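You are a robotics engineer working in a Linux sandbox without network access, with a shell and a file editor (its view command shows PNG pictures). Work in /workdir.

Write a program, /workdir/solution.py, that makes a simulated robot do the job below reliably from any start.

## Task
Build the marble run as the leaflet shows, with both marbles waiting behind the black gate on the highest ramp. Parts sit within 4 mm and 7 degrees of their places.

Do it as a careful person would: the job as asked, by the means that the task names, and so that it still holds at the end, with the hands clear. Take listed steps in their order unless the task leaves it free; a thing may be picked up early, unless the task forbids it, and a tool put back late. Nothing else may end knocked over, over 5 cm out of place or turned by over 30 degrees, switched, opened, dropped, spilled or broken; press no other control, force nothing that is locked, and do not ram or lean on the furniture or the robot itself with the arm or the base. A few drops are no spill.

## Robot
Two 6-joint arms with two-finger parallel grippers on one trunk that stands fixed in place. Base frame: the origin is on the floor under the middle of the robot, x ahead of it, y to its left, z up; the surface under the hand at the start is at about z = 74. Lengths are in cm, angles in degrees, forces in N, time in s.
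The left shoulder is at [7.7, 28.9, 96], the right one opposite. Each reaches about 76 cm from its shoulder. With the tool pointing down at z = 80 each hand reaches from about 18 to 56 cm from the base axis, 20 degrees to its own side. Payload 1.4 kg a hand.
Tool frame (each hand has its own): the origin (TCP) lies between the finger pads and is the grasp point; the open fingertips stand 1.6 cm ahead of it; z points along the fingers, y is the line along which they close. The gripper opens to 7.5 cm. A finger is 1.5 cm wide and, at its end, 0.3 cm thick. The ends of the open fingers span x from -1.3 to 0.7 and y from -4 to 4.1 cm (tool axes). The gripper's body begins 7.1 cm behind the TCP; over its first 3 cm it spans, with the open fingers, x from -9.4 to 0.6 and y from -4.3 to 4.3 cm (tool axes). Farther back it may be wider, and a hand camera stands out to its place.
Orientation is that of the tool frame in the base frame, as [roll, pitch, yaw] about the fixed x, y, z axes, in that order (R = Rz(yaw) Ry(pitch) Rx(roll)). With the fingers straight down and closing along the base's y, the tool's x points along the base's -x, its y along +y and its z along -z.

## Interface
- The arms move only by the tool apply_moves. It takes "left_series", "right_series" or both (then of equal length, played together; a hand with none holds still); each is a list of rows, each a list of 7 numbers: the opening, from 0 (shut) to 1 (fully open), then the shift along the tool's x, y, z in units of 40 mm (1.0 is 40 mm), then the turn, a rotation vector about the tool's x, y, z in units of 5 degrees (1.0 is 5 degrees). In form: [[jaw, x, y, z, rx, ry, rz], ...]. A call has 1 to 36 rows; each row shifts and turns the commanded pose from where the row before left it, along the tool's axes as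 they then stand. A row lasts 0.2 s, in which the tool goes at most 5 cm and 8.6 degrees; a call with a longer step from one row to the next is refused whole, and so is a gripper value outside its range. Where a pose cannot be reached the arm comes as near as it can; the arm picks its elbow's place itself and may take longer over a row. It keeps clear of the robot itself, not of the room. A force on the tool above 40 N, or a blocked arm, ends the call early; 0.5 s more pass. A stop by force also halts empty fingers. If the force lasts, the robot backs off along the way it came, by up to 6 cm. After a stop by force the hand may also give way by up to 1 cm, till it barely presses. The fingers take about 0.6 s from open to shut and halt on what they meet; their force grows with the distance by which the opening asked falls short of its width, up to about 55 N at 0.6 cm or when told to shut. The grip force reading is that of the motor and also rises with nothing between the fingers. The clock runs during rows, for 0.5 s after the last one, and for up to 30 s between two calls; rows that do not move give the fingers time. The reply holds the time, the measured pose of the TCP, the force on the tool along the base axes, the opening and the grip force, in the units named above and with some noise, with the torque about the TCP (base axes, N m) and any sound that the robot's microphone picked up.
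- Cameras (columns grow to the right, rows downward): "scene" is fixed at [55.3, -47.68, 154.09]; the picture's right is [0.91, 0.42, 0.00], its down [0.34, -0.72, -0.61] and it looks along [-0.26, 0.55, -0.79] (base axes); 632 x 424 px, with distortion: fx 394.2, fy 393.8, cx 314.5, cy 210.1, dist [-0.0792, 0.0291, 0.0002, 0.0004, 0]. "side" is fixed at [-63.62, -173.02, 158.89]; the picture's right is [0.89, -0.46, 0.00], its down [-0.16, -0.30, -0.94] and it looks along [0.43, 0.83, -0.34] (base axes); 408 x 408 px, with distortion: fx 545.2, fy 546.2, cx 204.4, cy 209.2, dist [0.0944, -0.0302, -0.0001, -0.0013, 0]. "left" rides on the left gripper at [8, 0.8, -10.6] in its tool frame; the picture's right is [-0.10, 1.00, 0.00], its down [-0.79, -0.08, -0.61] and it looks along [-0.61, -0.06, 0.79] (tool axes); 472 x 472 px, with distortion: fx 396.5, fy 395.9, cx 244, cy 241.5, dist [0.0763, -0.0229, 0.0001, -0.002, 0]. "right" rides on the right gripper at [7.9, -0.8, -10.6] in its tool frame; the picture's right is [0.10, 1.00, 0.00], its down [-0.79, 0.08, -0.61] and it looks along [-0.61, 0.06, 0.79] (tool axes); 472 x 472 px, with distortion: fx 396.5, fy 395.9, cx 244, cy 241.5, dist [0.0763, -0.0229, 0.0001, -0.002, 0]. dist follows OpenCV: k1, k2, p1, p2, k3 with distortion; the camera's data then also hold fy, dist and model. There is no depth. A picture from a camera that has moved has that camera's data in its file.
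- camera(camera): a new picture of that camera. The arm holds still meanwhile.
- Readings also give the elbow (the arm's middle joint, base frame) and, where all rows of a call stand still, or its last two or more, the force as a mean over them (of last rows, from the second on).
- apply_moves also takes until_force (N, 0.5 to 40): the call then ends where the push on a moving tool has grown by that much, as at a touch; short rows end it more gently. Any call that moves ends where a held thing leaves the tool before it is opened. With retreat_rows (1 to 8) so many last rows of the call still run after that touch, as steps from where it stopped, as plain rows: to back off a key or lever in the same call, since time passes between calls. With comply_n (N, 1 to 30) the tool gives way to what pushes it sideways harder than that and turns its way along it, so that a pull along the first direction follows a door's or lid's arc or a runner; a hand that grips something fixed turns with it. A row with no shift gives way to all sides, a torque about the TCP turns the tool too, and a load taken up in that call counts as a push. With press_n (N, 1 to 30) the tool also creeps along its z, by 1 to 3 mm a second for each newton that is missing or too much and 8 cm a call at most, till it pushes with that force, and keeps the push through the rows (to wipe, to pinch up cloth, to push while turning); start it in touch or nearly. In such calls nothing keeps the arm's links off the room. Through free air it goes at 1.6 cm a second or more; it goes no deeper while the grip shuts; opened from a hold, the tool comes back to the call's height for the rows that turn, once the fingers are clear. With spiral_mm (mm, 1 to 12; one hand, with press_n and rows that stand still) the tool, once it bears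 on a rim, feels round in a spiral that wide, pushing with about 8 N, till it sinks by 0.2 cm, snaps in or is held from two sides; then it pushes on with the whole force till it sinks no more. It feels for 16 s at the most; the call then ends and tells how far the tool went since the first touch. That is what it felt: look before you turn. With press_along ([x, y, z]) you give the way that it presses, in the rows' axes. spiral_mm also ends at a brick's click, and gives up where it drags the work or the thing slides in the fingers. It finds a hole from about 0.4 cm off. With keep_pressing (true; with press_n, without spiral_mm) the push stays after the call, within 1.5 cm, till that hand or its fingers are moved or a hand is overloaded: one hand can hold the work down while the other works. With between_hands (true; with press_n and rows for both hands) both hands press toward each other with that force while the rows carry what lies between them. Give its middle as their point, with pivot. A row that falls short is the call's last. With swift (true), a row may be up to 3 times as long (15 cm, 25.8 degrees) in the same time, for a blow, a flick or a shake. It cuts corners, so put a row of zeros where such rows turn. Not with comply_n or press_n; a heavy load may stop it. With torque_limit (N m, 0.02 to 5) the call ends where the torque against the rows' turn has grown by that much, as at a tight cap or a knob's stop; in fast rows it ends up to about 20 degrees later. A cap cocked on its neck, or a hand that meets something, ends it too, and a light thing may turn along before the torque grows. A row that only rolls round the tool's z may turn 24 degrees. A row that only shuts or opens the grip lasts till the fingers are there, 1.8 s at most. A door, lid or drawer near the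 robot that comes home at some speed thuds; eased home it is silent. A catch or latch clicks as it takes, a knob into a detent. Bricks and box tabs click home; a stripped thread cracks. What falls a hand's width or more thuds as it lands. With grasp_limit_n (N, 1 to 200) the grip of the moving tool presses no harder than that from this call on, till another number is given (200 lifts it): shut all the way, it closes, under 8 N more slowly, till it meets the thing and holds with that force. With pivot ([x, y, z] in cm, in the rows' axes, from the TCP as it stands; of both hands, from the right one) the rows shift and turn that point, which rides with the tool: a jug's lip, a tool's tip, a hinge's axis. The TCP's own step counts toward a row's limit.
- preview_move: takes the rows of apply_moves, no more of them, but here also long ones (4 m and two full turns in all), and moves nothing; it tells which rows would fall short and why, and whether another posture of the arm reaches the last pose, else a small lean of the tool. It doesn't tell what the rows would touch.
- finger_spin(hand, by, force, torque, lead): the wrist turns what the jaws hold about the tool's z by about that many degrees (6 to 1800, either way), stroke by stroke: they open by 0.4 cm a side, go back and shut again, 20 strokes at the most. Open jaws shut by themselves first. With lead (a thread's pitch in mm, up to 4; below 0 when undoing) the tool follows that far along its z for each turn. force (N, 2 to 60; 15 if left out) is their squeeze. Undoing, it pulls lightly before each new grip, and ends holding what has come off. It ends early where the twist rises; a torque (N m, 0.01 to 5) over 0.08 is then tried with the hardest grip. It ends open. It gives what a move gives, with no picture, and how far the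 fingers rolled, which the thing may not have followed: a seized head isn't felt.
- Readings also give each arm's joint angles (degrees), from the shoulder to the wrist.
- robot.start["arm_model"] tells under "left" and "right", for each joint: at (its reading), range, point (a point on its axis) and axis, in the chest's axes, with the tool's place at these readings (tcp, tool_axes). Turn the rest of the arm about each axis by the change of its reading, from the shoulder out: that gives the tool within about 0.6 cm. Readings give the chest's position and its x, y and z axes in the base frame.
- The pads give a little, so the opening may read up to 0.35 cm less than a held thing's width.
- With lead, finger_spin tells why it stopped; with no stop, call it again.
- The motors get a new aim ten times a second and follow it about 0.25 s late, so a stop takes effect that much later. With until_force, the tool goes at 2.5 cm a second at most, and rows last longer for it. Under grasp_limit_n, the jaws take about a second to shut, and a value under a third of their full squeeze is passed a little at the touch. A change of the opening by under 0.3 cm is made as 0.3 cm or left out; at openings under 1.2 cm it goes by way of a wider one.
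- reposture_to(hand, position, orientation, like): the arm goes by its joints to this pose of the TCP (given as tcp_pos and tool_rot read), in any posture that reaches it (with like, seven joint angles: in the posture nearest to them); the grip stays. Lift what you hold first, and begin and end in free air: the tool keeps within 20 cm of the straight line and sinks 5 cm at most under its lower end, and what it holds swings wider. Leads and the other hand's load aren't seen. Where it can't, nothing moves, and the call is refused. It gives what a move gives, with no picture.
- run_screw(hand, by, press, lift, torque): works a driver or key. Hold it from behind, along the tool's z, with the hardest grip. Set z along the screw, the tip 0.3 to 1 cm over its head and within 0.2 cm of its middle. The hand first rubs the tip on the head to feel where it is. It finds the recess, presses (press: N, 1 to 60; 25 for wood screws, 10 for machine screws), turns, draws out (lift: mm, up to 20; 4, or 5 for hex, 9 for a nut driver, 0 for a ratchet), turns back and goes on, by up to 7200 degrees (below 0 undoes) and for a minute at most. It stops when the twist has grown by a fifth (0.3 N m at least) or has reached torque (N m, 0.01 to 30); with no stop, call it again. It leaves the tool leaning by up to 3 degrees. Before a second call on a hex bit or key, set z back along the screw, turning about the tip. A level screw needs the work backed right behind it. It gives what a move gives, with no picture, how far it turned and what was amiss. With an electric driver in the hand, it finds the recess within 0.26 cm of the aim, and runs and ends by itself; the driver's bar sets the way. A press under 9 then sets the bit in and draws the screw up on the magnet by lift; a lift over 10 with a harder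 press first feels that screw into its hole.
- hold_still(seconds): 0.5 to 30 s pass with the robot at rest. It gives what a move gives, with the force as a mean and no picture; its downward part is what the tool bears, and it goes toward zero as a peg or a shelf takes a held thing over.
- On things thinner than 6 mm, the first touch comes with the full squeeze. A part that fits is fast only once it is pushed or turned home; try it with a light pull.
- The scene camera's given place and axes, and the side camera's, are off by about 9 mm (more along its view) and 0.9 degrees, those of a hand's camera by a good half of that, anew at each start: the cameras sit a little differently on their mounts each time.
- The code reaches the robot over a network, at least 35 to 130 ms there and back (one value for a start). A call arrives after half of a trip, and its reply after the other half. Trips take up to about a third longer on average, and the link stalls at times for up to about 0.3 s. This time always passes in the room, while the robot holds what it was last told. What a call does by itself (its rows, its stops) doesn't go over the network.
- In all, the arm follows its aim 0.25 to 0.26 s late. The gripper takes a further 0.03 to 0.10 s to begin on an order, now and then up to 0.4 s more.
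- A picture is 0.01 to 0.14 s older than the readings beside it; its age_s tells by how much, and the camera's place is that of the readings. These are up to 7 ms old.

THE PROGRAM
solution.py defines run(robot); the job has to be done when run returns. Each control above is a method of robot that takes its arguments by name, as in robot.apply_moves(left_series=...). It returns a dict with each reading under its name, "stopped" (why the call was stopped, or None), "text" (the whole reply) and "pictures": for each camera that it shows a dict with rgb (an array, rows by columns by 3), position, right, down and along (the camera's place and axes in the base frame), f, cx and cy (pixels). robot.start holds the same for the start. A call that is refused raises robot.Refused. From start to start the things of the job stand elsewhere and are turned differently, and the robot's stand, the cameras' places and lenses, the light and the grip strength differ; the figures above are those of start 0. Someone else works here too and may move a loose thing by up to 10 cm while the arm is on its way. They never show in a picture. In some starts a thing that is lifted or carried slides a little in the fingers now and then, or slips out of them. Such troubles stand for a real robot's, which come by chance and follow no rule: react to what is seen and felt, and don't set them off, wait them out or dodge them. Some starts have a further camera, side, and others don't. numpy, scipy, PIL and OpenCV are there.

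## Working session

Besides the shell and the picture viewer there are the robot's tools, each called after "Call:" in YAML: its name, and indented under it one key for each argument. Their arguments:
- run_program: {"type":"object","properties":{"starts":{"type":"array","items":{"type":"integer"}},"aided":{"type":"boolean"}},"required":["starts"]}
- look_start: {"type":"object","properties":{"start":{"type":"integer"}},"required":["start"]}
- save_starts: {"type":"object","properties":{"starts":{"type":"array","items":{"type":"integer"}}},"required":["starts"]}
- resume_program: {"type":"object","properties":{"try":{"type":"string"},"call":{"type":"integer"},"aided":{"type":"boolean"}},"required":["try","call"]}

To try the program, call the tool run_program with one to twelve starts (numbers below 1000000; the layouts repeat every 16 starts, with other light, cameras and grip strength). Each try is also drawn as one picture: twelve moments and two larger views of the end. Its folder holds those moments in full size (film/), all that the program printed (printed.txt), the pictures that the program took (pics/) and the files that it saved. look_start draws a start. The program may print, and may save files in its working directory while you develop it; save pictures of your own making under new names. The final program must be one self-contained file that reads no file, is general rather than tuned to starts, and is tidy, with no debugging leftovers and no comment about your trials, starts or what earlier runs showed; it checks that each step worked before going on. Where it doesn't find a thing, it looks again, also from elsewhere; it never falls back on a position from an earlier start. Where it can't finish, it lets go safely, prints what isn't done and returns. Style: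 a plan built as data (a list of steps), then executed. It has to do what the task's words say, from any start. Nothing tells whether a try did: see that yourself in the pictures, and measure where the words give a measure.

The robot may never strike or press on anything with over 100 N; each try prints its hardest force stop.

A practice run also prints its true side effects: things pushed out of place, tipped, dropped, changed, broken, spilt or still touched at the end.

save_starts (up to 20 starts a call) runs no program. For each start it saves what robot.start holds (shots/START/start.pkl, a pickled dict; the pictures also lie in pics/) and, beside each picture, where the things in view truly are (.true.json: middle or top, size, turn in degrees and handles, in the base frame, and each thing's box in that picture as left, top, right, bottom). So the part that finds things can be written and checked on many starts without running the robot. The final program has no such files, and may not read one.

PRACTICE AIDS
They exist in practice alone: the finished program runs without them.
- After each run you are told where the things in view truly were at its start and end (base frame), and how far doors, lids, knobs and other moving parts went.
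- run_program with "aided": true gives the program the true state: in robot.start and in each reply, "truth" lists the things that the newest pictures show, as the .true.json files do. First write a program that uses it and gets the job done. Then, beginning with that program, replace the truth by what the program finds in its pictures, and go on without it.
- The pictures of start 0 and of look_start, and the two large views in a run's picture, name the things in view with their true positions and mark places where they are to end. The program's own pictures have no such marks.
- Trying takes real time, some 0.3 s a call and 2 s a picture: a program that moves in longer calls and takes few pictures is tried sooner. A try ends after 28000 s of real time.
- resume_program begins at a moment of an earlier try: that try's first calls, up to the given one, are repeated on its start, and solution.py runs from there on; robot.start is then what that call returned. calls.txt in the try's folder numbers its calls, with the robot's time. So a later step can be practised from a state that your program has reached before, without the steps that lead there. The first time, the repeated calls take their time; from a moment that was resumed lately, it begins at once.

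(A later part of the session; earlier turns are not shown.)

```bash
cd /workdir && ./lg 033_start15 "WORK gate" -v | head -24 | cut -c1-175; ./lg 033_start15 "WORK ramp on the yellow" | head -36 | cut -c1-170; python3 view.py 033_start15 4 0.8 197:all 198:all 199 206 25:all 26:all
```

```text
[528c 196p 141s] WORK gate
[528c 196p 141s] route gate [42.51 -35.6 76.91] ['take right 1.6 [. .5 3.4] [. -.6 -.8]', 'put right 1.6 [. .5 3.4] [. -.6 -.8]']
[529c 196p 142s] . follow left [.96 -.48 .11 -.41 1.34 .29]
[531c 197p 142s] . board .64/324 [-.12 .2 -.08 -.65 .09 .8]
[531c 197p 142s] loose gate [42.31 -35.39 76.73] .68/95 [-. .04 .01 1.8 .01 .04]
[533c 198p 142s] . board .63/302 [-.05 .07 . -.02 .05 .08]
[533c 198p 142s] loose gate [42.28 -35.35 76.74] .59/92 [.02 .01 .01 .39 .11 .44]
[535c 198p 142s] . pulse [. . . .3 . -.12] -> [.09 -.01 -.01 -. .01 -.] K [.8 .79]
[536c 198p 142s] . pulse [. . . .33 .14 -.15] -> [-.14 -.05 -.01 .7 .42 -.1] K [1. 1.15 .88]
[537c 198p 142s] . pulse [. . . -.28 -.49 .09] -> [.08 .03 .01 -.6 -.39 .3] K [1.26 .4 .82]
[538c 198p 142s] grip right 0 .31
[540c 199p 142s] held by right .53/58 [.03 -. .02 . -.26 .25]
[540c 199p 142s] WORK gate
[540c 199p 143s] route gate [42.27 -35.33 81.25] ['put right 1.5 [-. .4 3.4] [-. -.6 -.8]']
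[541c 199p 143s] . follow right [-.21 .72 -1.38 .4 .04 -.14]
[542c 199p 143s] . follow right [.03 .15 -.95 .31 -.07 -.04]
[543c 200p 143s] . see h 4.58 miss [-.2 -.27 2.28 -2.84 .06] held .84/58 [.02 . -.24] build .71/324 [-.04 -.11 .01]
[544c 200p 143s] . follow right [.03 .37 -1.08 .68 -.17 .07]
[545c 201p 144s] . see h 2.23 miss [.08 -.24 -.17 -.62 -.46] held .74/58 [. . -.] build .59/453 [.12 -.07 -.05]
[546c 201p 144s] . pulse [. . . .11 .72 .] -> [.03 .03 -.03 .16 1.22 -.] K [.8 .95]
[547c 202p 144s] . see h 2.28 miss [-.08 .16 .66 -.23 .2] held .80/58 [. . -.] build .60/452 [-.04 .03 -.03]
[548c 202p 144s] . pulse [. . . . -.45 .21] -> [-.01 -.06 .01 -.06 -.49 .1] K [.48 .66]
[549c 203p 145s] . see h 2.52 miss [-.56 -.08 .75 -.62 .34] held .82/50 [.02 -.12 .11] build .60/462 [.03 .02 .03]
[550c 203p 145s] . pulse [. . . 1.29 -.65 .34] -> [. .03 .01 1.99 -.8 .3] K [.76 .44 .75]
[270c 97p 75s] WORK ramp on the yellow post
[270c 97p 79s] route ramp [40. 22.48 78.65] ['take left 1.0 [-5. . 4.5] [.5 . -.9]', 'pass right 3.8 [.6 . 3.5] [-.8 . -.6]', 'put right 2.4 [.6 . 3.5] [-.8 . -.6]']
[274c 98p 80s] loose ramp [39.95 22.67 78.34] .80/298 [-.01 .04 .15 -.37 -.06 -.13]
[276c 99p 80s] loose ramp [39.93 22.61 78.41] .79/286 [-.02 .04 .18 -.53 .33 -.02]
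[278c 99p 80s] grip left 0 3.74
[280c 100p 80s] held by left .75/265 [.06 -.01 -.06 -.4 -.22 -.04]
[280c 100p 80s] WORK ramp on the yellow post
[280c 100p 81s] route ramp [39.92 22.53 82.93] ['pass right 3.6 [2.1 . 3.4] [-.6 . -.8]', 'put right 1.9 [2.1 . 3.4] [-.6 . -.8]']
[283c 101p 81s] held by left .57/265 [-.04 -.02 .06 -.49 .35 .01]
[285c 102p 82s] held by right .56/362 [-.07 .13 .24 -.75 .18 -.06]
[287c 103p 82s] held by right .56/368 [-.07 .05 -.12 .24 -.12 .17]
[291c 103p 82s] grip right 0 3.72
[292c 103p 82s] grip left 7.1 7.15
[295c 104p 82s] held by right .53/332 [-.05 -. -.06 .53 .41 .21]
[295c 104p 82s] WORK ramp on the yellow post
[295c 104p 83s] route ramp [23.77 -7.54 102.01] ['put right 2.0 [2.1 . 3.5] [-.7 -. -.8]']
[309c 111p 86s] lined up h 3.12 [.01 .04 .07 .27 -.94] bias [. . .] TRUE [-6.05 2.07 15.1] yaw -90 tilt 1 err [.06 -.46 .19]
[313c 112p 87s] pressed to 1.10: h 2.42 F [.2 -1.7 -.5] slid [. . .] TRUE [-6.09 2.48 14.4] yaw -91 tilt 2 err [.07 -.49 .19]
[325c 118p 90s] lined up h 2.97 [. .01 -. .15 -.09] bias [-.1 -.02 .] TRUE [-6.15 2.09 14.8] yaw -90 tilt 1 err [.14 -.56 .33]
[329c 119p 90s] pressed to 1.10: h 2.45 F [-3. -1.9 -.4] slid [. . .] TRUE [-6.28 2.51 14.4] yaw -90 tilt 2 err [.1 -.47 .22]
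[341c 125p 93s] lined up h 3.01 [-.03 -.02 -.21 .03 -.9] bias [.1 .02 -.] TRUE [-6.13 2.19 15.] yaw -90 tilt 1 err [.1 -.41 .17]
[345c 126p 94s] pressed to 1.10: h 2.39 F [-3.8 -3.9 .4] slid [. . .] TRUE [-6.09 2.48 14.4] yaw -91 tilt 2 err [.05 -.44 .16]
[353c 130p 96s] lined up h 3.10 [. -.01 -.46 .09 -.86] bias [-.2 -.04 .] TRUE [-6.07 1.97 15.] yaw -90 tilt 1 err [.07 -.55 .26]
[357c 131p 96s] pressed to 1.10: h 2.48 F [-2.3 -2.2 .6] slid [-. . -.] TRUE [-6.2 2.4 14.4] yaw -91 tilt 2 err [.12 -.49 .26]
[371c 138p 100s] lined up h 3.08 [.01 -.02 -.46 .11 .36] bias [.2 .04 -.] TRUE [-6.15 2.09 15.1] yaw -90 tilt 1 err [.1 -.24 .14]
[375c 139p 100s] pressed to 1.10: h 2.34 F [. -.2 .6] slid [-. . -.] TRUE [-6.19 2.5 14.3] yaw -90 tilt 1 err [.04 -.29 .2]
[391c 147p 104s] lined up h 3.15 [-. .04 -.09 .57 -.01] bias [. . -.] TRUE [-6.07 1.97 15.1] yaw -90 tilt 1 err [.09 -.34 .22]
[395c 148p 104s] pressed to 1.10: h 2.55 F [-1.7 -2.9 -.5] slid [-. . -.] TRUE [-6.32 2.32 14.4] yaw -90 tilt 2 err [.12 -.5 .32]
[405c 153p 107s] lined up h 3.26 [-.01 -.03 .06 .17 -1.06] bias [-.29 -.06 .] TRUE [-6.1 1.78 15.1] yaw -90 tilt 1 err [.09 -.42 .32]
[409c 154p 108s] pressed to 1.10: h .69 F [-.7 -1.1 .1] slid [-. . -.] TRUE [-5.93 1.55 12.9] yaw -91 tilt 0 err [. .03 -.07]
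[412c 155p 108s] pressed to -.40: h .07 F [.1 -1.2 -.3] slid [-. . -.] TRUE [-6.08 1.27 12.3] yaw -90 tilt 0 err [-.02 .04 -.08]
[413c 155p 109s] grip right 7.1 7.12
[415c 156p 109s] CHECK ramp on the yellow post right .69/391/0.2 .74/332/0.9 .74/332/0.9 [.12 -.07 .09 .64 .03 -.17] TRUE [-6.03 1.56 12.2] yaw -90 tilt 0 err [.03 .04 -.
[415c 156p 109s] WORK red post
[415c 156p 110s] route red post [56.45 -27.28 83.22] ['take right .8 [-.4 . 7.4] [.5 . -.9]', 'put right 1.0 [-.4 . 7.4] [.5 . -.9]']
[417c 157p 110s] loose red post [56.05 -27.45 83.07] .90/132 [.34 .12 .07 .62 1.89 -.05]
197; right; marbl+post +gate 0.64/324; gate 0.68/95
198; right; marbl+post +gate 0.63/302; gate 0.59/92
199; right; gate 0.44/47
206; right; gate 0.73/44; base+blue +green+yello+red p+cup+ramp+ramp+ramp+ramp 0.63/507
25; right; blue +green+yello+red p+marbl+post +gate 0.45/517; blue  0.64/103; yello 0.83/220; gate 0.62/95; gate 0.62/99; gate 0.62/99; gate 0.62/99
26; right; blue +green+yello+red p+marbl+post +gate 0.46/671; blue  0.59/102; green 0.80/156; yello 0.88/184; red p 0.93/122
```

View /workdir/tmp/m.png

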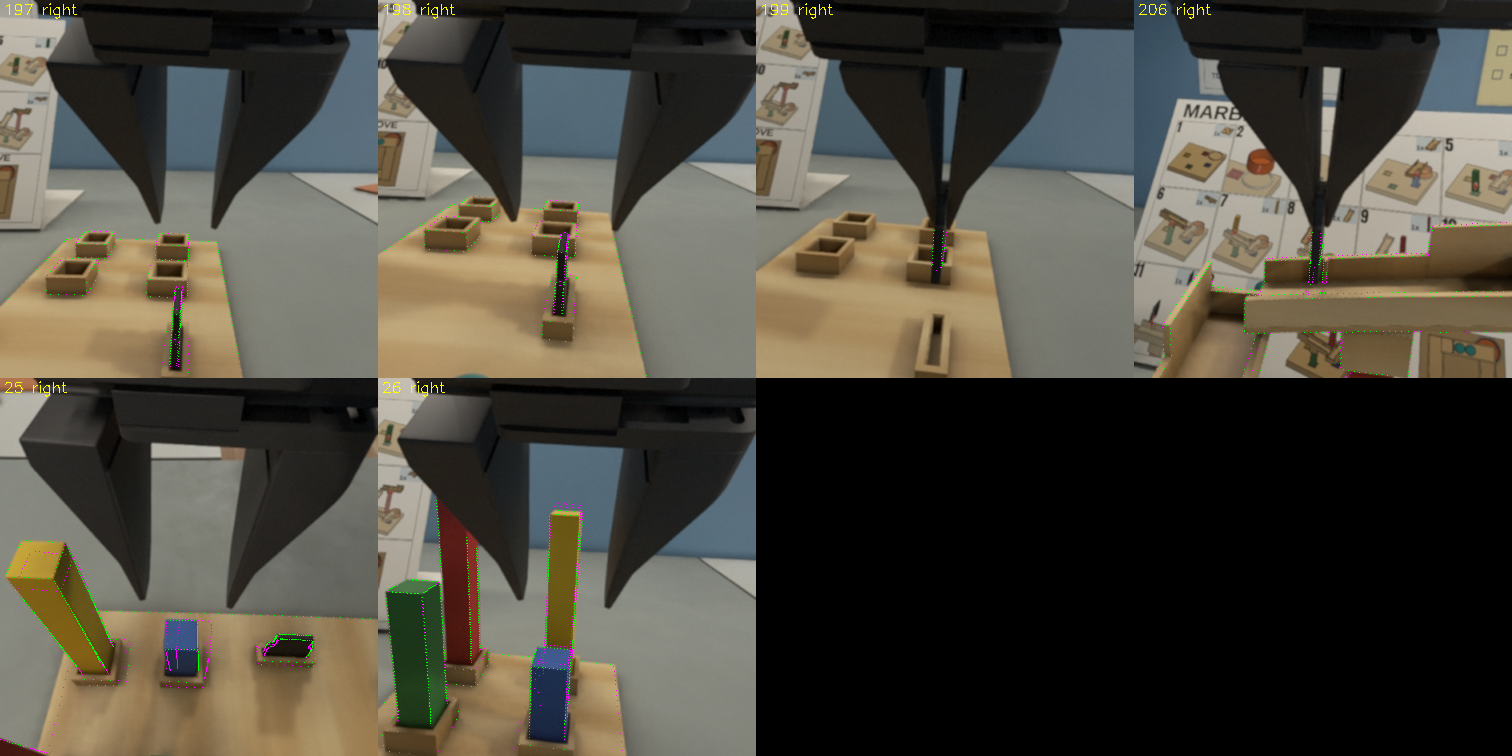

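```bash
cd /workdir && ls && wc -l src/*.py
```

```text
ba.py
build.py
cmp.py
dev.py
devtail.py
edit.py
explib.py
explib2.py
extra.py
kin.py
lg
mont.py
pics
replay.py
resume.py
runs
shots
solution.py
src
st
start0
tmp
view.py
   140 src/a_geom.py
   490 src/b_vision.py
   264 src/c_parts.py
   102 src/d_chain.py
   252 src/e_arm.py
   394 src/f_world.py
   293 src/g_plan.py
   624 src/h_job.py
    12 src/head.py
  2571 total
```

```bash
cd /workdir && cat src/h_job.py | head -520
```

```text
# ---------------------------------------------------------------- the leaflet as data

# seat: the part's pose on what it rests on; depth: how far it goes into or over that;
# foot: the point of the part that enters first; play: how well that has to be aimed;
# wobble: how far it may then sit off (cm across, cm up, degrees of tilt and of turn);
# let_go: where it is released, from its seat, if it is to roll there by itself.
Step = collections.namedtuple('Step', 'label part on seat depth foot play wobble let_go', defaults=[None])


def post_and_ramp(colour):
    post, half = colour + ' post', POSTS[colour] / 2
    return [Step(post, post, 'base', SOCKETS[colour] @ flat(0, 0, half - SOCKET_DEPTH),
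                 SOCKET_DEPTH + 0.1, (0, 0, -half), 0.045, (0.04, 0.02, 0.3, 1)),
            Step('ramp on the ' + post, 'ramp', post, flat(0, 0, half - COLLAR_DEPTH),
                 COLLAR_DEPTH, (0, 0, 0), 0.045, (0.12, 0.1, 1.2, 1.5))]


def marble_step(label, x):
    seat, start = (apply(TROUGH, (along, 0, FLOOR + MARBLE + 0.01)) for along in (x, -2.0))
    return Step(label, 'marble', TOP_RAMP, pose(seat), 0, (0, 0, 0), 0.12, (0.2, 0.1, 0.1, 0.1),
                start - seat + 1.4 * EZ)


FLOOR, TOP_RAMP = 0.31, 'ramp on the red post'
PLAN = [Step('cup', 'cup', 'base', flat(*RING, 0), 0.42, (0, 0, 0), 0.04, (0.08, 0.04, 0.4, 0.1)),
        *post_and_ramp('blue'), *post_and_ramp('green'), *post_and_ramp('yellow'), *post_and_ramp('red'),
        Step('gate', 'gate', TOP_RAMP, pose(apply(TROUGH, (SLOT, 0, FLOOR))),
             1.27, (0, 0, 0), 0.04, (0.1, 0.06, 3, 1.5)),
        marble_step('first marble', SLOT - 0.2 - MARBLE),
        marble_step('second marble', SLOT - 0.2 - 3 * MARBLE)]
STEPS = {step.label: step for step in PLAN}


# ---------------------------------------------------------------- doing the job

MOUNT_SPREAD = (0.3, 0.3, 0.5, 0.3, 0.3, 0.3)
MISFIT = 4.5                # standard deviations by which a sight may disagree with the others
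PATIENCE = 8                # how often a step may go wrong
HOVER = 0.7                 # how far above its mouth a part is lined up


class Builder:
    def __init__(self, robot):
        self.world = World(robot)
        self.planner = Planner(self.world)
        eye = Picture(robot.start['pictures']['scene']).eye[:3, 3]
        self.parks = {arm: self.planner.park(arm, eye) for arm in self.world.arms}
        self.built, self.checked, self.unfound = {}, set(), set()

    # -- getting about

    def travel(self, arm, *goals):
        """Go to the first of some postures to which there is a way."""
        for goal, caution in itertools.product(goals, (1.0, 0.35)):
            legs = self.planner.way(arm, goal, caution)
            if legs:
                for path, pace in legs:
                    arm.follow(path, pace)
                return
        raise Trouble(f'no free way for the {arm.name} arm')

    def reach(self, arm, tool):
        q, room = arm.joints_for(tool)
        if room < 1:
            raise Trouble(f'the {arm.name} arm cannot reach that far')
        self.travel(arm, q)

    def park(self, arm):
        if np.abs(arm.q - self.parks[arm]).max() > 3:
            self.travel(arm, self.parks[arm], *PARKS)

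    # -- getting to know the table

    def calibrate(self, arm):
        """Learn the errors of an arm from pictures of the base, which has to stand still meanwhile."""
        world, base, other = self.world, self.built['base'], self.world.other(arm)
        self.park(other)
        given, doubt = base.pose, 0.01 if other.calibrated else 3.0
        sights, views, visited, misfit = [], [], [], 0
        for opening in (7.5, 5.0, 3.0, 6.5, 4.0, 7.5, 5.5, 7.0):
            qs = self.planner.viewpoints(arm, base.pose[:3, 3], (24, 29, 34), 3.0 if sights else 5.0)
            if sights:
                novelty = np.linalg.norm((qs[:, None] - visited) * (1, 1, 1, 1, 1, 0.5), axis=2).min(axis=1)
                order = np.argsort(-novelty)[len(qs) // 8:]
            else:
                order = np.argsort(np.abs(qs[:, 4:] - (90, 0)).sum(axis=1))[len(views):]
            arm.opening = opening
            self.travel(arm, *qs[order[:9:3]])
            picture = world.look(arm)
            visited.append(arm.q)
            views.append((picture, finger_edges(arm.width), []))
            fit = world.find_base(picture, 1.0 if sights else 2.0)
            if fit:
                world.learn_colours(picture, fit.poses[base])
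                sights.append((arm.q, inverse(picture.eye) @ fit.poses[base], fit.cover))
                base.pose, misfit = arm.calibrate(sights, given, doubt)
            if len(sights) == 5 or misfit > MISFIT:
                break
        self.fit_mount(arm, views)
        if sights:
            base.pose, misfit = arm.calibrate(sights, given, doubt)
        if (other.calibrated and self.relocate() > 1.2) or misfit > MISFIT or len(sights) < 3:
            arm.set_errors(0 * arm.errors)
            raise Trouble(f'the {arm.name} hand does not find the base standing still')
        arm.calibrated, base.doubt = True, 0.3

    @staticmethod
    def fit_mount(arm, views):
        """Correct the pose of a hand's camera by how it sees the fingers."""
        fit = Fit(views, lambda x: [inverse(arm.mount @ nudge(x))] * len(views), MOUNT_SPREAD, 4000)
        arm.mount = arm.mount @ nudge(fit.x)

    def relocate(self):
        """Find the base afresh, and tell by how many cm it has moved."""
        base = self.built['base']
        for nth in range(5):
            picture = self.overlook(base.centre, 34, nth)
            fit = picture and self.world.find_base(picture, 2.0)
            if fit:
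                distance, angle = gap(base.pose, fit.poses[base])
                base.pose, base.doubt = fit.poses[base], 0.3
                return max(distance, angle / 3)
        raise Trouble('the base is not to be seen')

    def overlook(self, point, distance=34, nth=0):
        """A picture of a point from above, by the hand on its side if that can."""
        for arm in sorted(self.world.arms[::1 if point[1] < 0 else -1], key=lambda arm: not arm.calibrated):
            qs = self.planner.viewpoints(arm, point, (distance, distance + 6), 3.0)
            if len(qs):
                plain = np.abs(qs[:, 4:] - (90, 0)).sum(axis=1) + np.arange(len(qs))
                order = self.planner.random.permutation(len(qs)) if nth else np.argsort(plain)
                self.park(self.world.other(arm))
                arm.opening = 7.5
                self.travel(arm, *qs[order[:3]])
                return self.world.look(arm)
        return None

    def rise(self, arm):
        """Lift a hand clear of the parts before they are known."""
        arm.follow(np.array([arm.q, arm.q - np.eye(6)[1] * 12]), 3.0)

    def overview(self, names):
        """Find things with the scene camera, which is aligned by whatever is well known."""
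        world = self.world
        for arm in world.arms:
            self.park(arm)
        scene = world.look()
        world.things = [thing for thing in world.things if thing.doubt < 0.5]
        for base in world.named('base'):
            world.learn_colours(scene, base.pose)
        world.discover(scene, names)
        if world.missing('base') and not self.inspect('base'):
            raise Trouble('the base is not to be seen')
        self.built['base'], = world.named('base')

    def inspect(self, name):
        """Find a fixture afresh with a hand's camera, and the parts that it holds."""
        world, known = self.world, self.world.named(name)
        area = np.reshape(FIXTURES[name], (2, 2)).T
        parts = [thing for thing in world.things if world.under(thing) in known]
        for nth in range(8):
            spot = known[0].centre[:2] if known and nth < 3 else self.planner.random.uniform(*area)
            picture = self.overlook(np.r_[spot, BOARD + 3], 34, nth)
            if picture:
                world.things = [thing for thing in world.things if thing not in known]
                world.discover(picture, [name])
                for board in world.named(name):
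                    for thing in parts:
                        thing.pose = board.pose @ inverse(known[0].pose) @ thing.pose
                    self.examine(picture, [part for part in HOMES if HOMES[part][0] == name], False)
                    return True
                world.things += known
        return False

    def survey(self):
        """Find the base, the boards and the parts, and calibrate both arms."""
        right, left = self.world.arms
        plain = [*FIXTURES, *(name for name in PARTS if name not in ('gate', 'ramp'))]
        for chore, item in [(self.rise, right), (self.rise, left), (self.overview, plain),
                            (self.calibrate, right), (self.overview, plain), (self.inspect, 'post board'),
                            (self.calibrate, left), (self.inspect, 'ramp board')]:
            for tries_left in (2, 1, 0):
                try:
                    chore(item)
                    break
                except Trouble as trouble:
                    print(trouble)
                    if not tries_left:
                        raise

    def lost(self):
        return [name for name in PARTS if self.world.missing(name) and name not in self.unfound]

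    def search(self):
        """Look for missing parts where they last were, with the scene camera, then all over the table."""
        world = self.world
        for name in self.lost():
            if name in world.last_seen:
                self.examine(self.overlook(world.last_seen.pop(name), 32), self.lost())
        if self.lost():
            for arm in world.arms:
                self.park(arm)
            scene = world.look()
            for fallen in (False, True):
                for name in self.lost():
                    for hint in world.hints(scene, name, fallen):
                        if world.missing(name):
                            self.examine(self.overlook(hint, 26), self.lost(), fallen)
        for nth, spot in itertools.product(range(2), TOUR):
            if self.lost():
                self.examine(self.overlook(np.array([*spot, BOARD]), 34, nth), self.lost())
        self.unfound.update(self.lost())
        world.mirages = [thing for thing in world.mirages if thing.name not in self.unfound]

    def examine(self, picture, names, fallen=True):
        """Check the known parts against a picture, and look in it for missing ones."""
        if picture:
            lost = self.lost()
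            self.world.review(picture, [thing for thing in self.world.things if thing.name in PARTS])
            names = [*names, *(name for name in self.lost() if name not in lost)]
            self.world.discover(picture, names)
            if fallen:
                self.world.discover(picture, names, True)

    # -- close looks

    def seated(self, thing, step, times=1.0):
        """Set a part's pose to its seat, and give the freedom that it has there."""
        across, up, tilt, yaw = times * np.array(step.wobble)
        thing.pose = self.built[step.on].pose @ step.seat
        return Freedom([thing], pose(thing.centre), (across, across, up, tilt, tilt, yaw))

    def sight_build(self, picture, focus='base'):
        """Bring the pose of the base and all on it up to date, as this hand sees it from here."""
        world, base, thing = self.world, self.built['base'], self.built[focus]
        group = [base, *world.carried(base)]
        centre = pose((picture.arm.pose[:3, 3] + base.centre) / 2)
        freedoms = [] if thing is base else [self.seated(thing, STEPS[focus])]
        for reach in (0.2, 1.0):
            whole = Freedom(group, centre, reach * np.array([1, 1, 1, 1.5, 1.5, 2]))
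            fit = world.refit(picture, whole, *freedoms)
            if fit.count < 30:
                return None
            if fit.match > 0.42:
                base.pose, thing.pose = fit.poses[base], fit.poses[thing]
                return fit
        base.doubt = 3.0
        raise Trouble('the base is not where it was')

    def sight_held(self, picture, thing, settled=False):
        """Bring a held part's pose up to date; it may have slid or turned between the pads.

        A settled pose is given up only for one that fits clearly better.
        """
        arm, refit, before = thing.carrier, self.world.refit, thing.local
        least = EXPECTED * GOOD_MATCH[thing.name]

        def tried(reach, start=arm.centred(before)):
            thing.local = start
            found = refit(picture, thing.slipping(reach))
            thing.local = before
            return found

        def merit(found):
            return found.match - 0.03 * gap(found.poses[thing], thing.pose)[0]

        kept = refit(picture, Freedom([thing], thing.pose, [1e-3] * 6), tries=0)
        fit, wider = tried(0.2), tried(0.8)
        if wider.match > max(fit.match + 0.04, least):
            fit = wider
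        if gap(fit.poses[thing], thing.pose)[0] > 0.5:
            ray, slid = unit(PAD - arm.mount[:3, 3]) * (1, 0, 1), inverse(arm.pose) @ fit.poses[thing]
            fit = max(fit, *(tried(0.3, pose(k * ray) @ slid) for k in (-1.2, -0.6, 0.6, 1.2)), key=merit)
        if fit.match < kept.match + (0.06 if settled else -0.05):
            fit = kept
        if fit.count > 20 and fit.match < least:
            swings = (swung(arm.centred(before), np.r_[0 * EY, angle * EY], PAD) for angle in range(-90, 91, 15))
            fit = max((tried(0.8, start) for start in swings), key=lambda fit: fit.score)
            if fit.match < GOOD_MATCH[thing.name]:
                fit = kept
                if not settled:
                    thing.doubt += 1
                    raise Trouble(f'the {thing.name} is not seen in the hand')
        thing.pose, thing.doubt = fit.poses[thing], 0.3
        return fit

    def sight_offered(self, picture, thing):
        """Bring a part that the other hand holds out up to date, as this hand sees it."""
        frame = pose(thing.centre, picture.eye[:3, :3])
        fits = [self.world.refit(picture, Freedom([thing], frame, (reach, reach, 0.3, 1.5, 1.5, 1.5)), tries=1200)
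                for reach in (0.5, 1.2)]
        fit = fits[int(fits[1].match > fits[0].match + 0.04)]
        if fit.match < EXPECTED * GOOD_MATCH[thing.name] or fit.count < 12:
            raise Trouble(f'the {thing.name} is not seen in the other hand')
        thing.pose = fit.poses[thing]
        return fit

    def sight_loose(self, picture, thing):
        """Bring a part that is to be taken up to date."""
        world, ground = self.world, self.world.under(thing)
        if ground is self.built['base']:
            self.sight_build(picture)
        elif ground:
            world.register(picture, ground)
            if world.at_home(picture, thing):
                return
        if not any(world.confirm(picture, thing, reach) for reach in (max(0.4, thing.doubt), 1.6)):
            world.forget(thing)
            world.discover(picture, [thing.name])
            if ground:
                ground.doubt = 1.5
            raise Trouble(f'the {thing.name} is not where it was')

    def verdict(self, picture, step):
        """How a picture shows a built part: 'right', 'askew' with its pose, 'gone' or 'hidden'."""
        thing = self.built[step.label]
        if not self.sight_build(picture, step.on):
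            return 'hidden', None
        fit, wider = (self.world.refit(picture, self.seated(thing, step, times)) for times in (1, 8))
        if wider.match > max(fit.match + 0.08, GOOD_MATCH[thing.name]):
            fit = wider
        if fit.count < 20 or fit.share < 0.2:
            return 'hidden', None
        if fit.match < EXPECTED * GOOD_MATCH[thing.name]:
            return 'gone' if fit.share > 0.45 else 'hidden', None
        place, ray = fit.poses[thing], unit(thing.centre - picture.eye[:3, 3])
        off = apply(place, thing.kind.middle) - thing.centre
        off -= 0.65 * (off @ ray) * ray             # distance is what a camera judges worst
        near = np.linalg.norm(off) < max(0.35, 3.5 * step.wobble[0]) and gap(thing.pose, place)[1] < 6.5
        return 'right' if near else 'askew', place

    # -- handling

    def approach(self, hold, thing, sight):
        """Bring the open hand round a part, looking twice on the way, and shut it."""
        world, arm, grasp, away = self.world, hold.arm, hold.grasp, hold.away
        thing.relabel(hold.turn)
        arm.opening, effort = grasp.opening, self.planner.key(arm, thing.pose @ grasp.tool)
        self.planner.failed[effort] += 1
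        self.reach(arm, away(thing.pose @ grasp.tool, LOOK_BACK))
        tips = hand_dots(0)[0]
        near = next((back for back in (3, 4, 5)
                     if thing.kind.distance(apply(away(grasp.tool, back), tips)).min() > 0.8), 6)
        for back in (near, 0):
            picture, expected = world.look(arm), thing.centre
            sight(picture, thing)
            if back:
                world.review(picture, [other for other in world.things if other is not thing and
                                       other.name in PARTS and np.linalg.norm(other.centre - expected) < 14])
            path = arm.line(thing.pose @ grasp.tool)
            if (np.linalg.norm(thing.centre - expected) > 2
                    or world.clearance(arm, path, grasp.opening, [thing]).min() < -self.planner.slack):
                raise Trouble(f'the way to the {thing.name} is not as planned')
            if back:
                arm.opening = self.planner.opening(arm, grasp, thing, path)
            goal = away(thing.pose @ grasp.tool, back)
            arm.slide(goal, 0.9 if back else 0.6)
            for _ in range(4):
                if arm.trim(goal, PAD, (0.2, 0.2, 0.3) if back else (0.12, 0.12, 0.3), 2.5):
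                    break
        opening = arm.opening
        if np.linalg.norm(arm.miss(goal, PAD, False)[0][:3]) < 0.7:
            arm.grip(0, thing.kind.force)
        if abs(arm.width - grasp.width) > 0.35 or arm.width < 0.15:
            arm.grip(opening)
            arm.slide(away(arm.pose, LOOK_BACK))
            raise Trouble(f'the {thing.name} was not gripped as meant')
        self.planner.failed[effort] -= 1
        thing.pass_to(arm)
        arm.grasp = grasp
        thing.local = arm.centred(thing.local)

    def let_go(self, arm, thing, away):
        path = arm.line(away(arm.pose, LOOK_BACK))
        arm.grip(self.planner.opening(arm, arm.grasp, thing, path))
        if thing.carrier is arm:
            thing.pass_to(None)
        arm.slide(arm.tool(path[-1]), 0.7)

    def take(self, hold, thing):
        arm = hold.arm
        self.park(self.world.other(arm))
        self.approach(hold, thing, self.sight_loose)
        arm.slide((raised if thing.kind.lift else hold.away)(arm.pose, LIFT), 0.6)
        self.sight_held(self.world.look(arm), thing)

    def hand_over(self, hold, thing, offer):
        giver = thing.carrier
        self.park(hold.arm)
        self.travel(giver, offer)
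        self.sight_held(self.world.look(giver), thing)
        held = thing.local
        try:
            self.approach(hold, thing, self.sight_offered)
        except Trouble:
            thing.local = held @ hold.turn
            raise
        self.let_go(giver, thing, backed)
        self.park(giver)
        self.sight_held(self.world.look(hold.arm), thing)

    def seat(self, step):
        """Where a step's part is let go, in the room."""
        place = self.built[step.on].pose @ step.seat
        return place if step.let_go is None else place @ pose(step.let_go)

    def put(self, hold, thing, step):
        arm, world = hold.arm, self.world
        thing.relabel(inverse(hold.turn))
        placing = Placing(self, thing, step)
        self.planner.failed[self.planner.key(arm, placing.goal(0))] += 1
        self.park(world.other(arm))
        self.reach(arm, placing.goal(step.depth + 3))
        placing.sight(False)
        arm.grasp = arm.grasp._replace(cost=arm.grasp.cost + 4)     # a second time, a new grip may do better
        placing.insert()
        self.let_go(arm, thing, hold.away)
        thing.pass_to(self.built['base'])
        self.built[step.label] = thing
        if self.verdict(world.look(arm), step)[0] == 'right':
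            self.checked.add(step.label)

    def check(self, step):
        """Look from several sides whether a built part sits right; other parts in sight count too."""
        thing, verdicts, place = self.built[step.label], collections.Counter(), None
        for nth in range(4):
            picture = self.overlook(thing.centre, 28, nth)
            verdict, seen = self.verdict(picture, step) if picture else ('hidden', None)
            verdicts[verdict] += 1
            place = place if seen is None else seen
            if verdict == 'right' or verdicts['askew'] > 1:
                break
        if not verdicts['right'] and verdicts['askew'] + verdicts['gone'] > 1:
            del self.built[step.label]
            thing.pass_to(None)
            self.checked -= {step.on, PLAN[PLAN.index(step) - 1].label}
            if place is None:
                self.world.forget(thing)
            else:
                thing.pose = place
            raise Trouble(f'the {thing.name} does not sit as the leaflet shows')
        self.checked.add(step.label)
        self.checked.update(other.label for other in PLAN if picture and other.label not in self.checked
                            and other.label in self.built and self.verdict(picture, other)[0] == 'right')

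    def lay_down(self, thing):
        """Free a hand by laying its part on a free place."""
        arm, (place, away) = thing.carrier, self.planner.resting_site(thing)
        tool = raised(place, 2.0 * (thing.doubt > 1)) @ inverse(thing.local)
        self.park(self.world.other(arm))
        self.reach(arm, raised(tool, LIFT))
        arm.slide(tool, 0.6)
        self.let_go(arm, thing, away)
        self.world.forget(thing)

    # -- the course of the job

    def held(self):
        return [thing for thing in self.world.things if thing.carrier in self.world.arms]

    def work(self, step):
        """One action toward a step of the plan."""
        world = self.world
        if step.label in self.built:
            return self.check(step)
        for thing in self.held():
            if thing.name != step.part or thing.doubt > 2:
                self.lay_down(thing)
        if not self.held():
            self.unfound.discard(step.part)
            self.search()
        world.settle()
        things = [thing for thing in world.named(step.part) if thing not in self.built.values()]
        things = self.held() or sorted(things, key=lambda thing: -abs(thing.centre[1]))
        seat = self.seat(step)
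        site = Site(seat, step.depth + 3, apply(seat, step.foot) + (step.depth + 0.3) * EZ)
        thing, actions = self.planner.choose(things, site)
        if not actions:
            for thing in things:
                (self.lay_down if thing.carrier else world.forget)(thing)
            raise Trouble(f'no way to bring a {step.part} to its place')
        verb, hold, offer = actions[0]
        if verb == 'take':
            self.take(hold, thing)
        elif verb == 'pass':
            self.hand_over(hold, thing, offer)
        else:
            self.put(hold, thing, step)

    def recover(self):
        """After trouble: note what has left the hands, and find again the fixtures that may have moved."""
        world, base = self.world, self.built['base']
        for thing in self.held():
            arm = thing.carrier
            arm.grip(0, thing.kind.force)
            if arm.width < max(arm.grasp.width - 0.8, 0.15):
                world.forget(thing)
        if base.doubt > 1.2:
            self.relocate()
        for name in BOARDS:
            if any(board.doubt > 1.2 for board in world.named(name)):
                self.inspect(name)

    def build(self):
        """Work through the plan; a step that goes wrong is looked at afresh."""
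        troubles, troubled = collections.Counter(), False
        while to_do := [step for step in PLAN if step.label not in self.checked]:
            try:
                if troubled:
                    troubled = False
                    self.recover()
                self.work(to_do[0])
            except Trouble as trouble:
                print(f'{to_do[0].label}: {trouble}')
                troubles[to_do[0].label] += 1
                troubled = True
                if troubles[to_do[0].label] > PATIENCE:
                    raise

    def finish(self):
```

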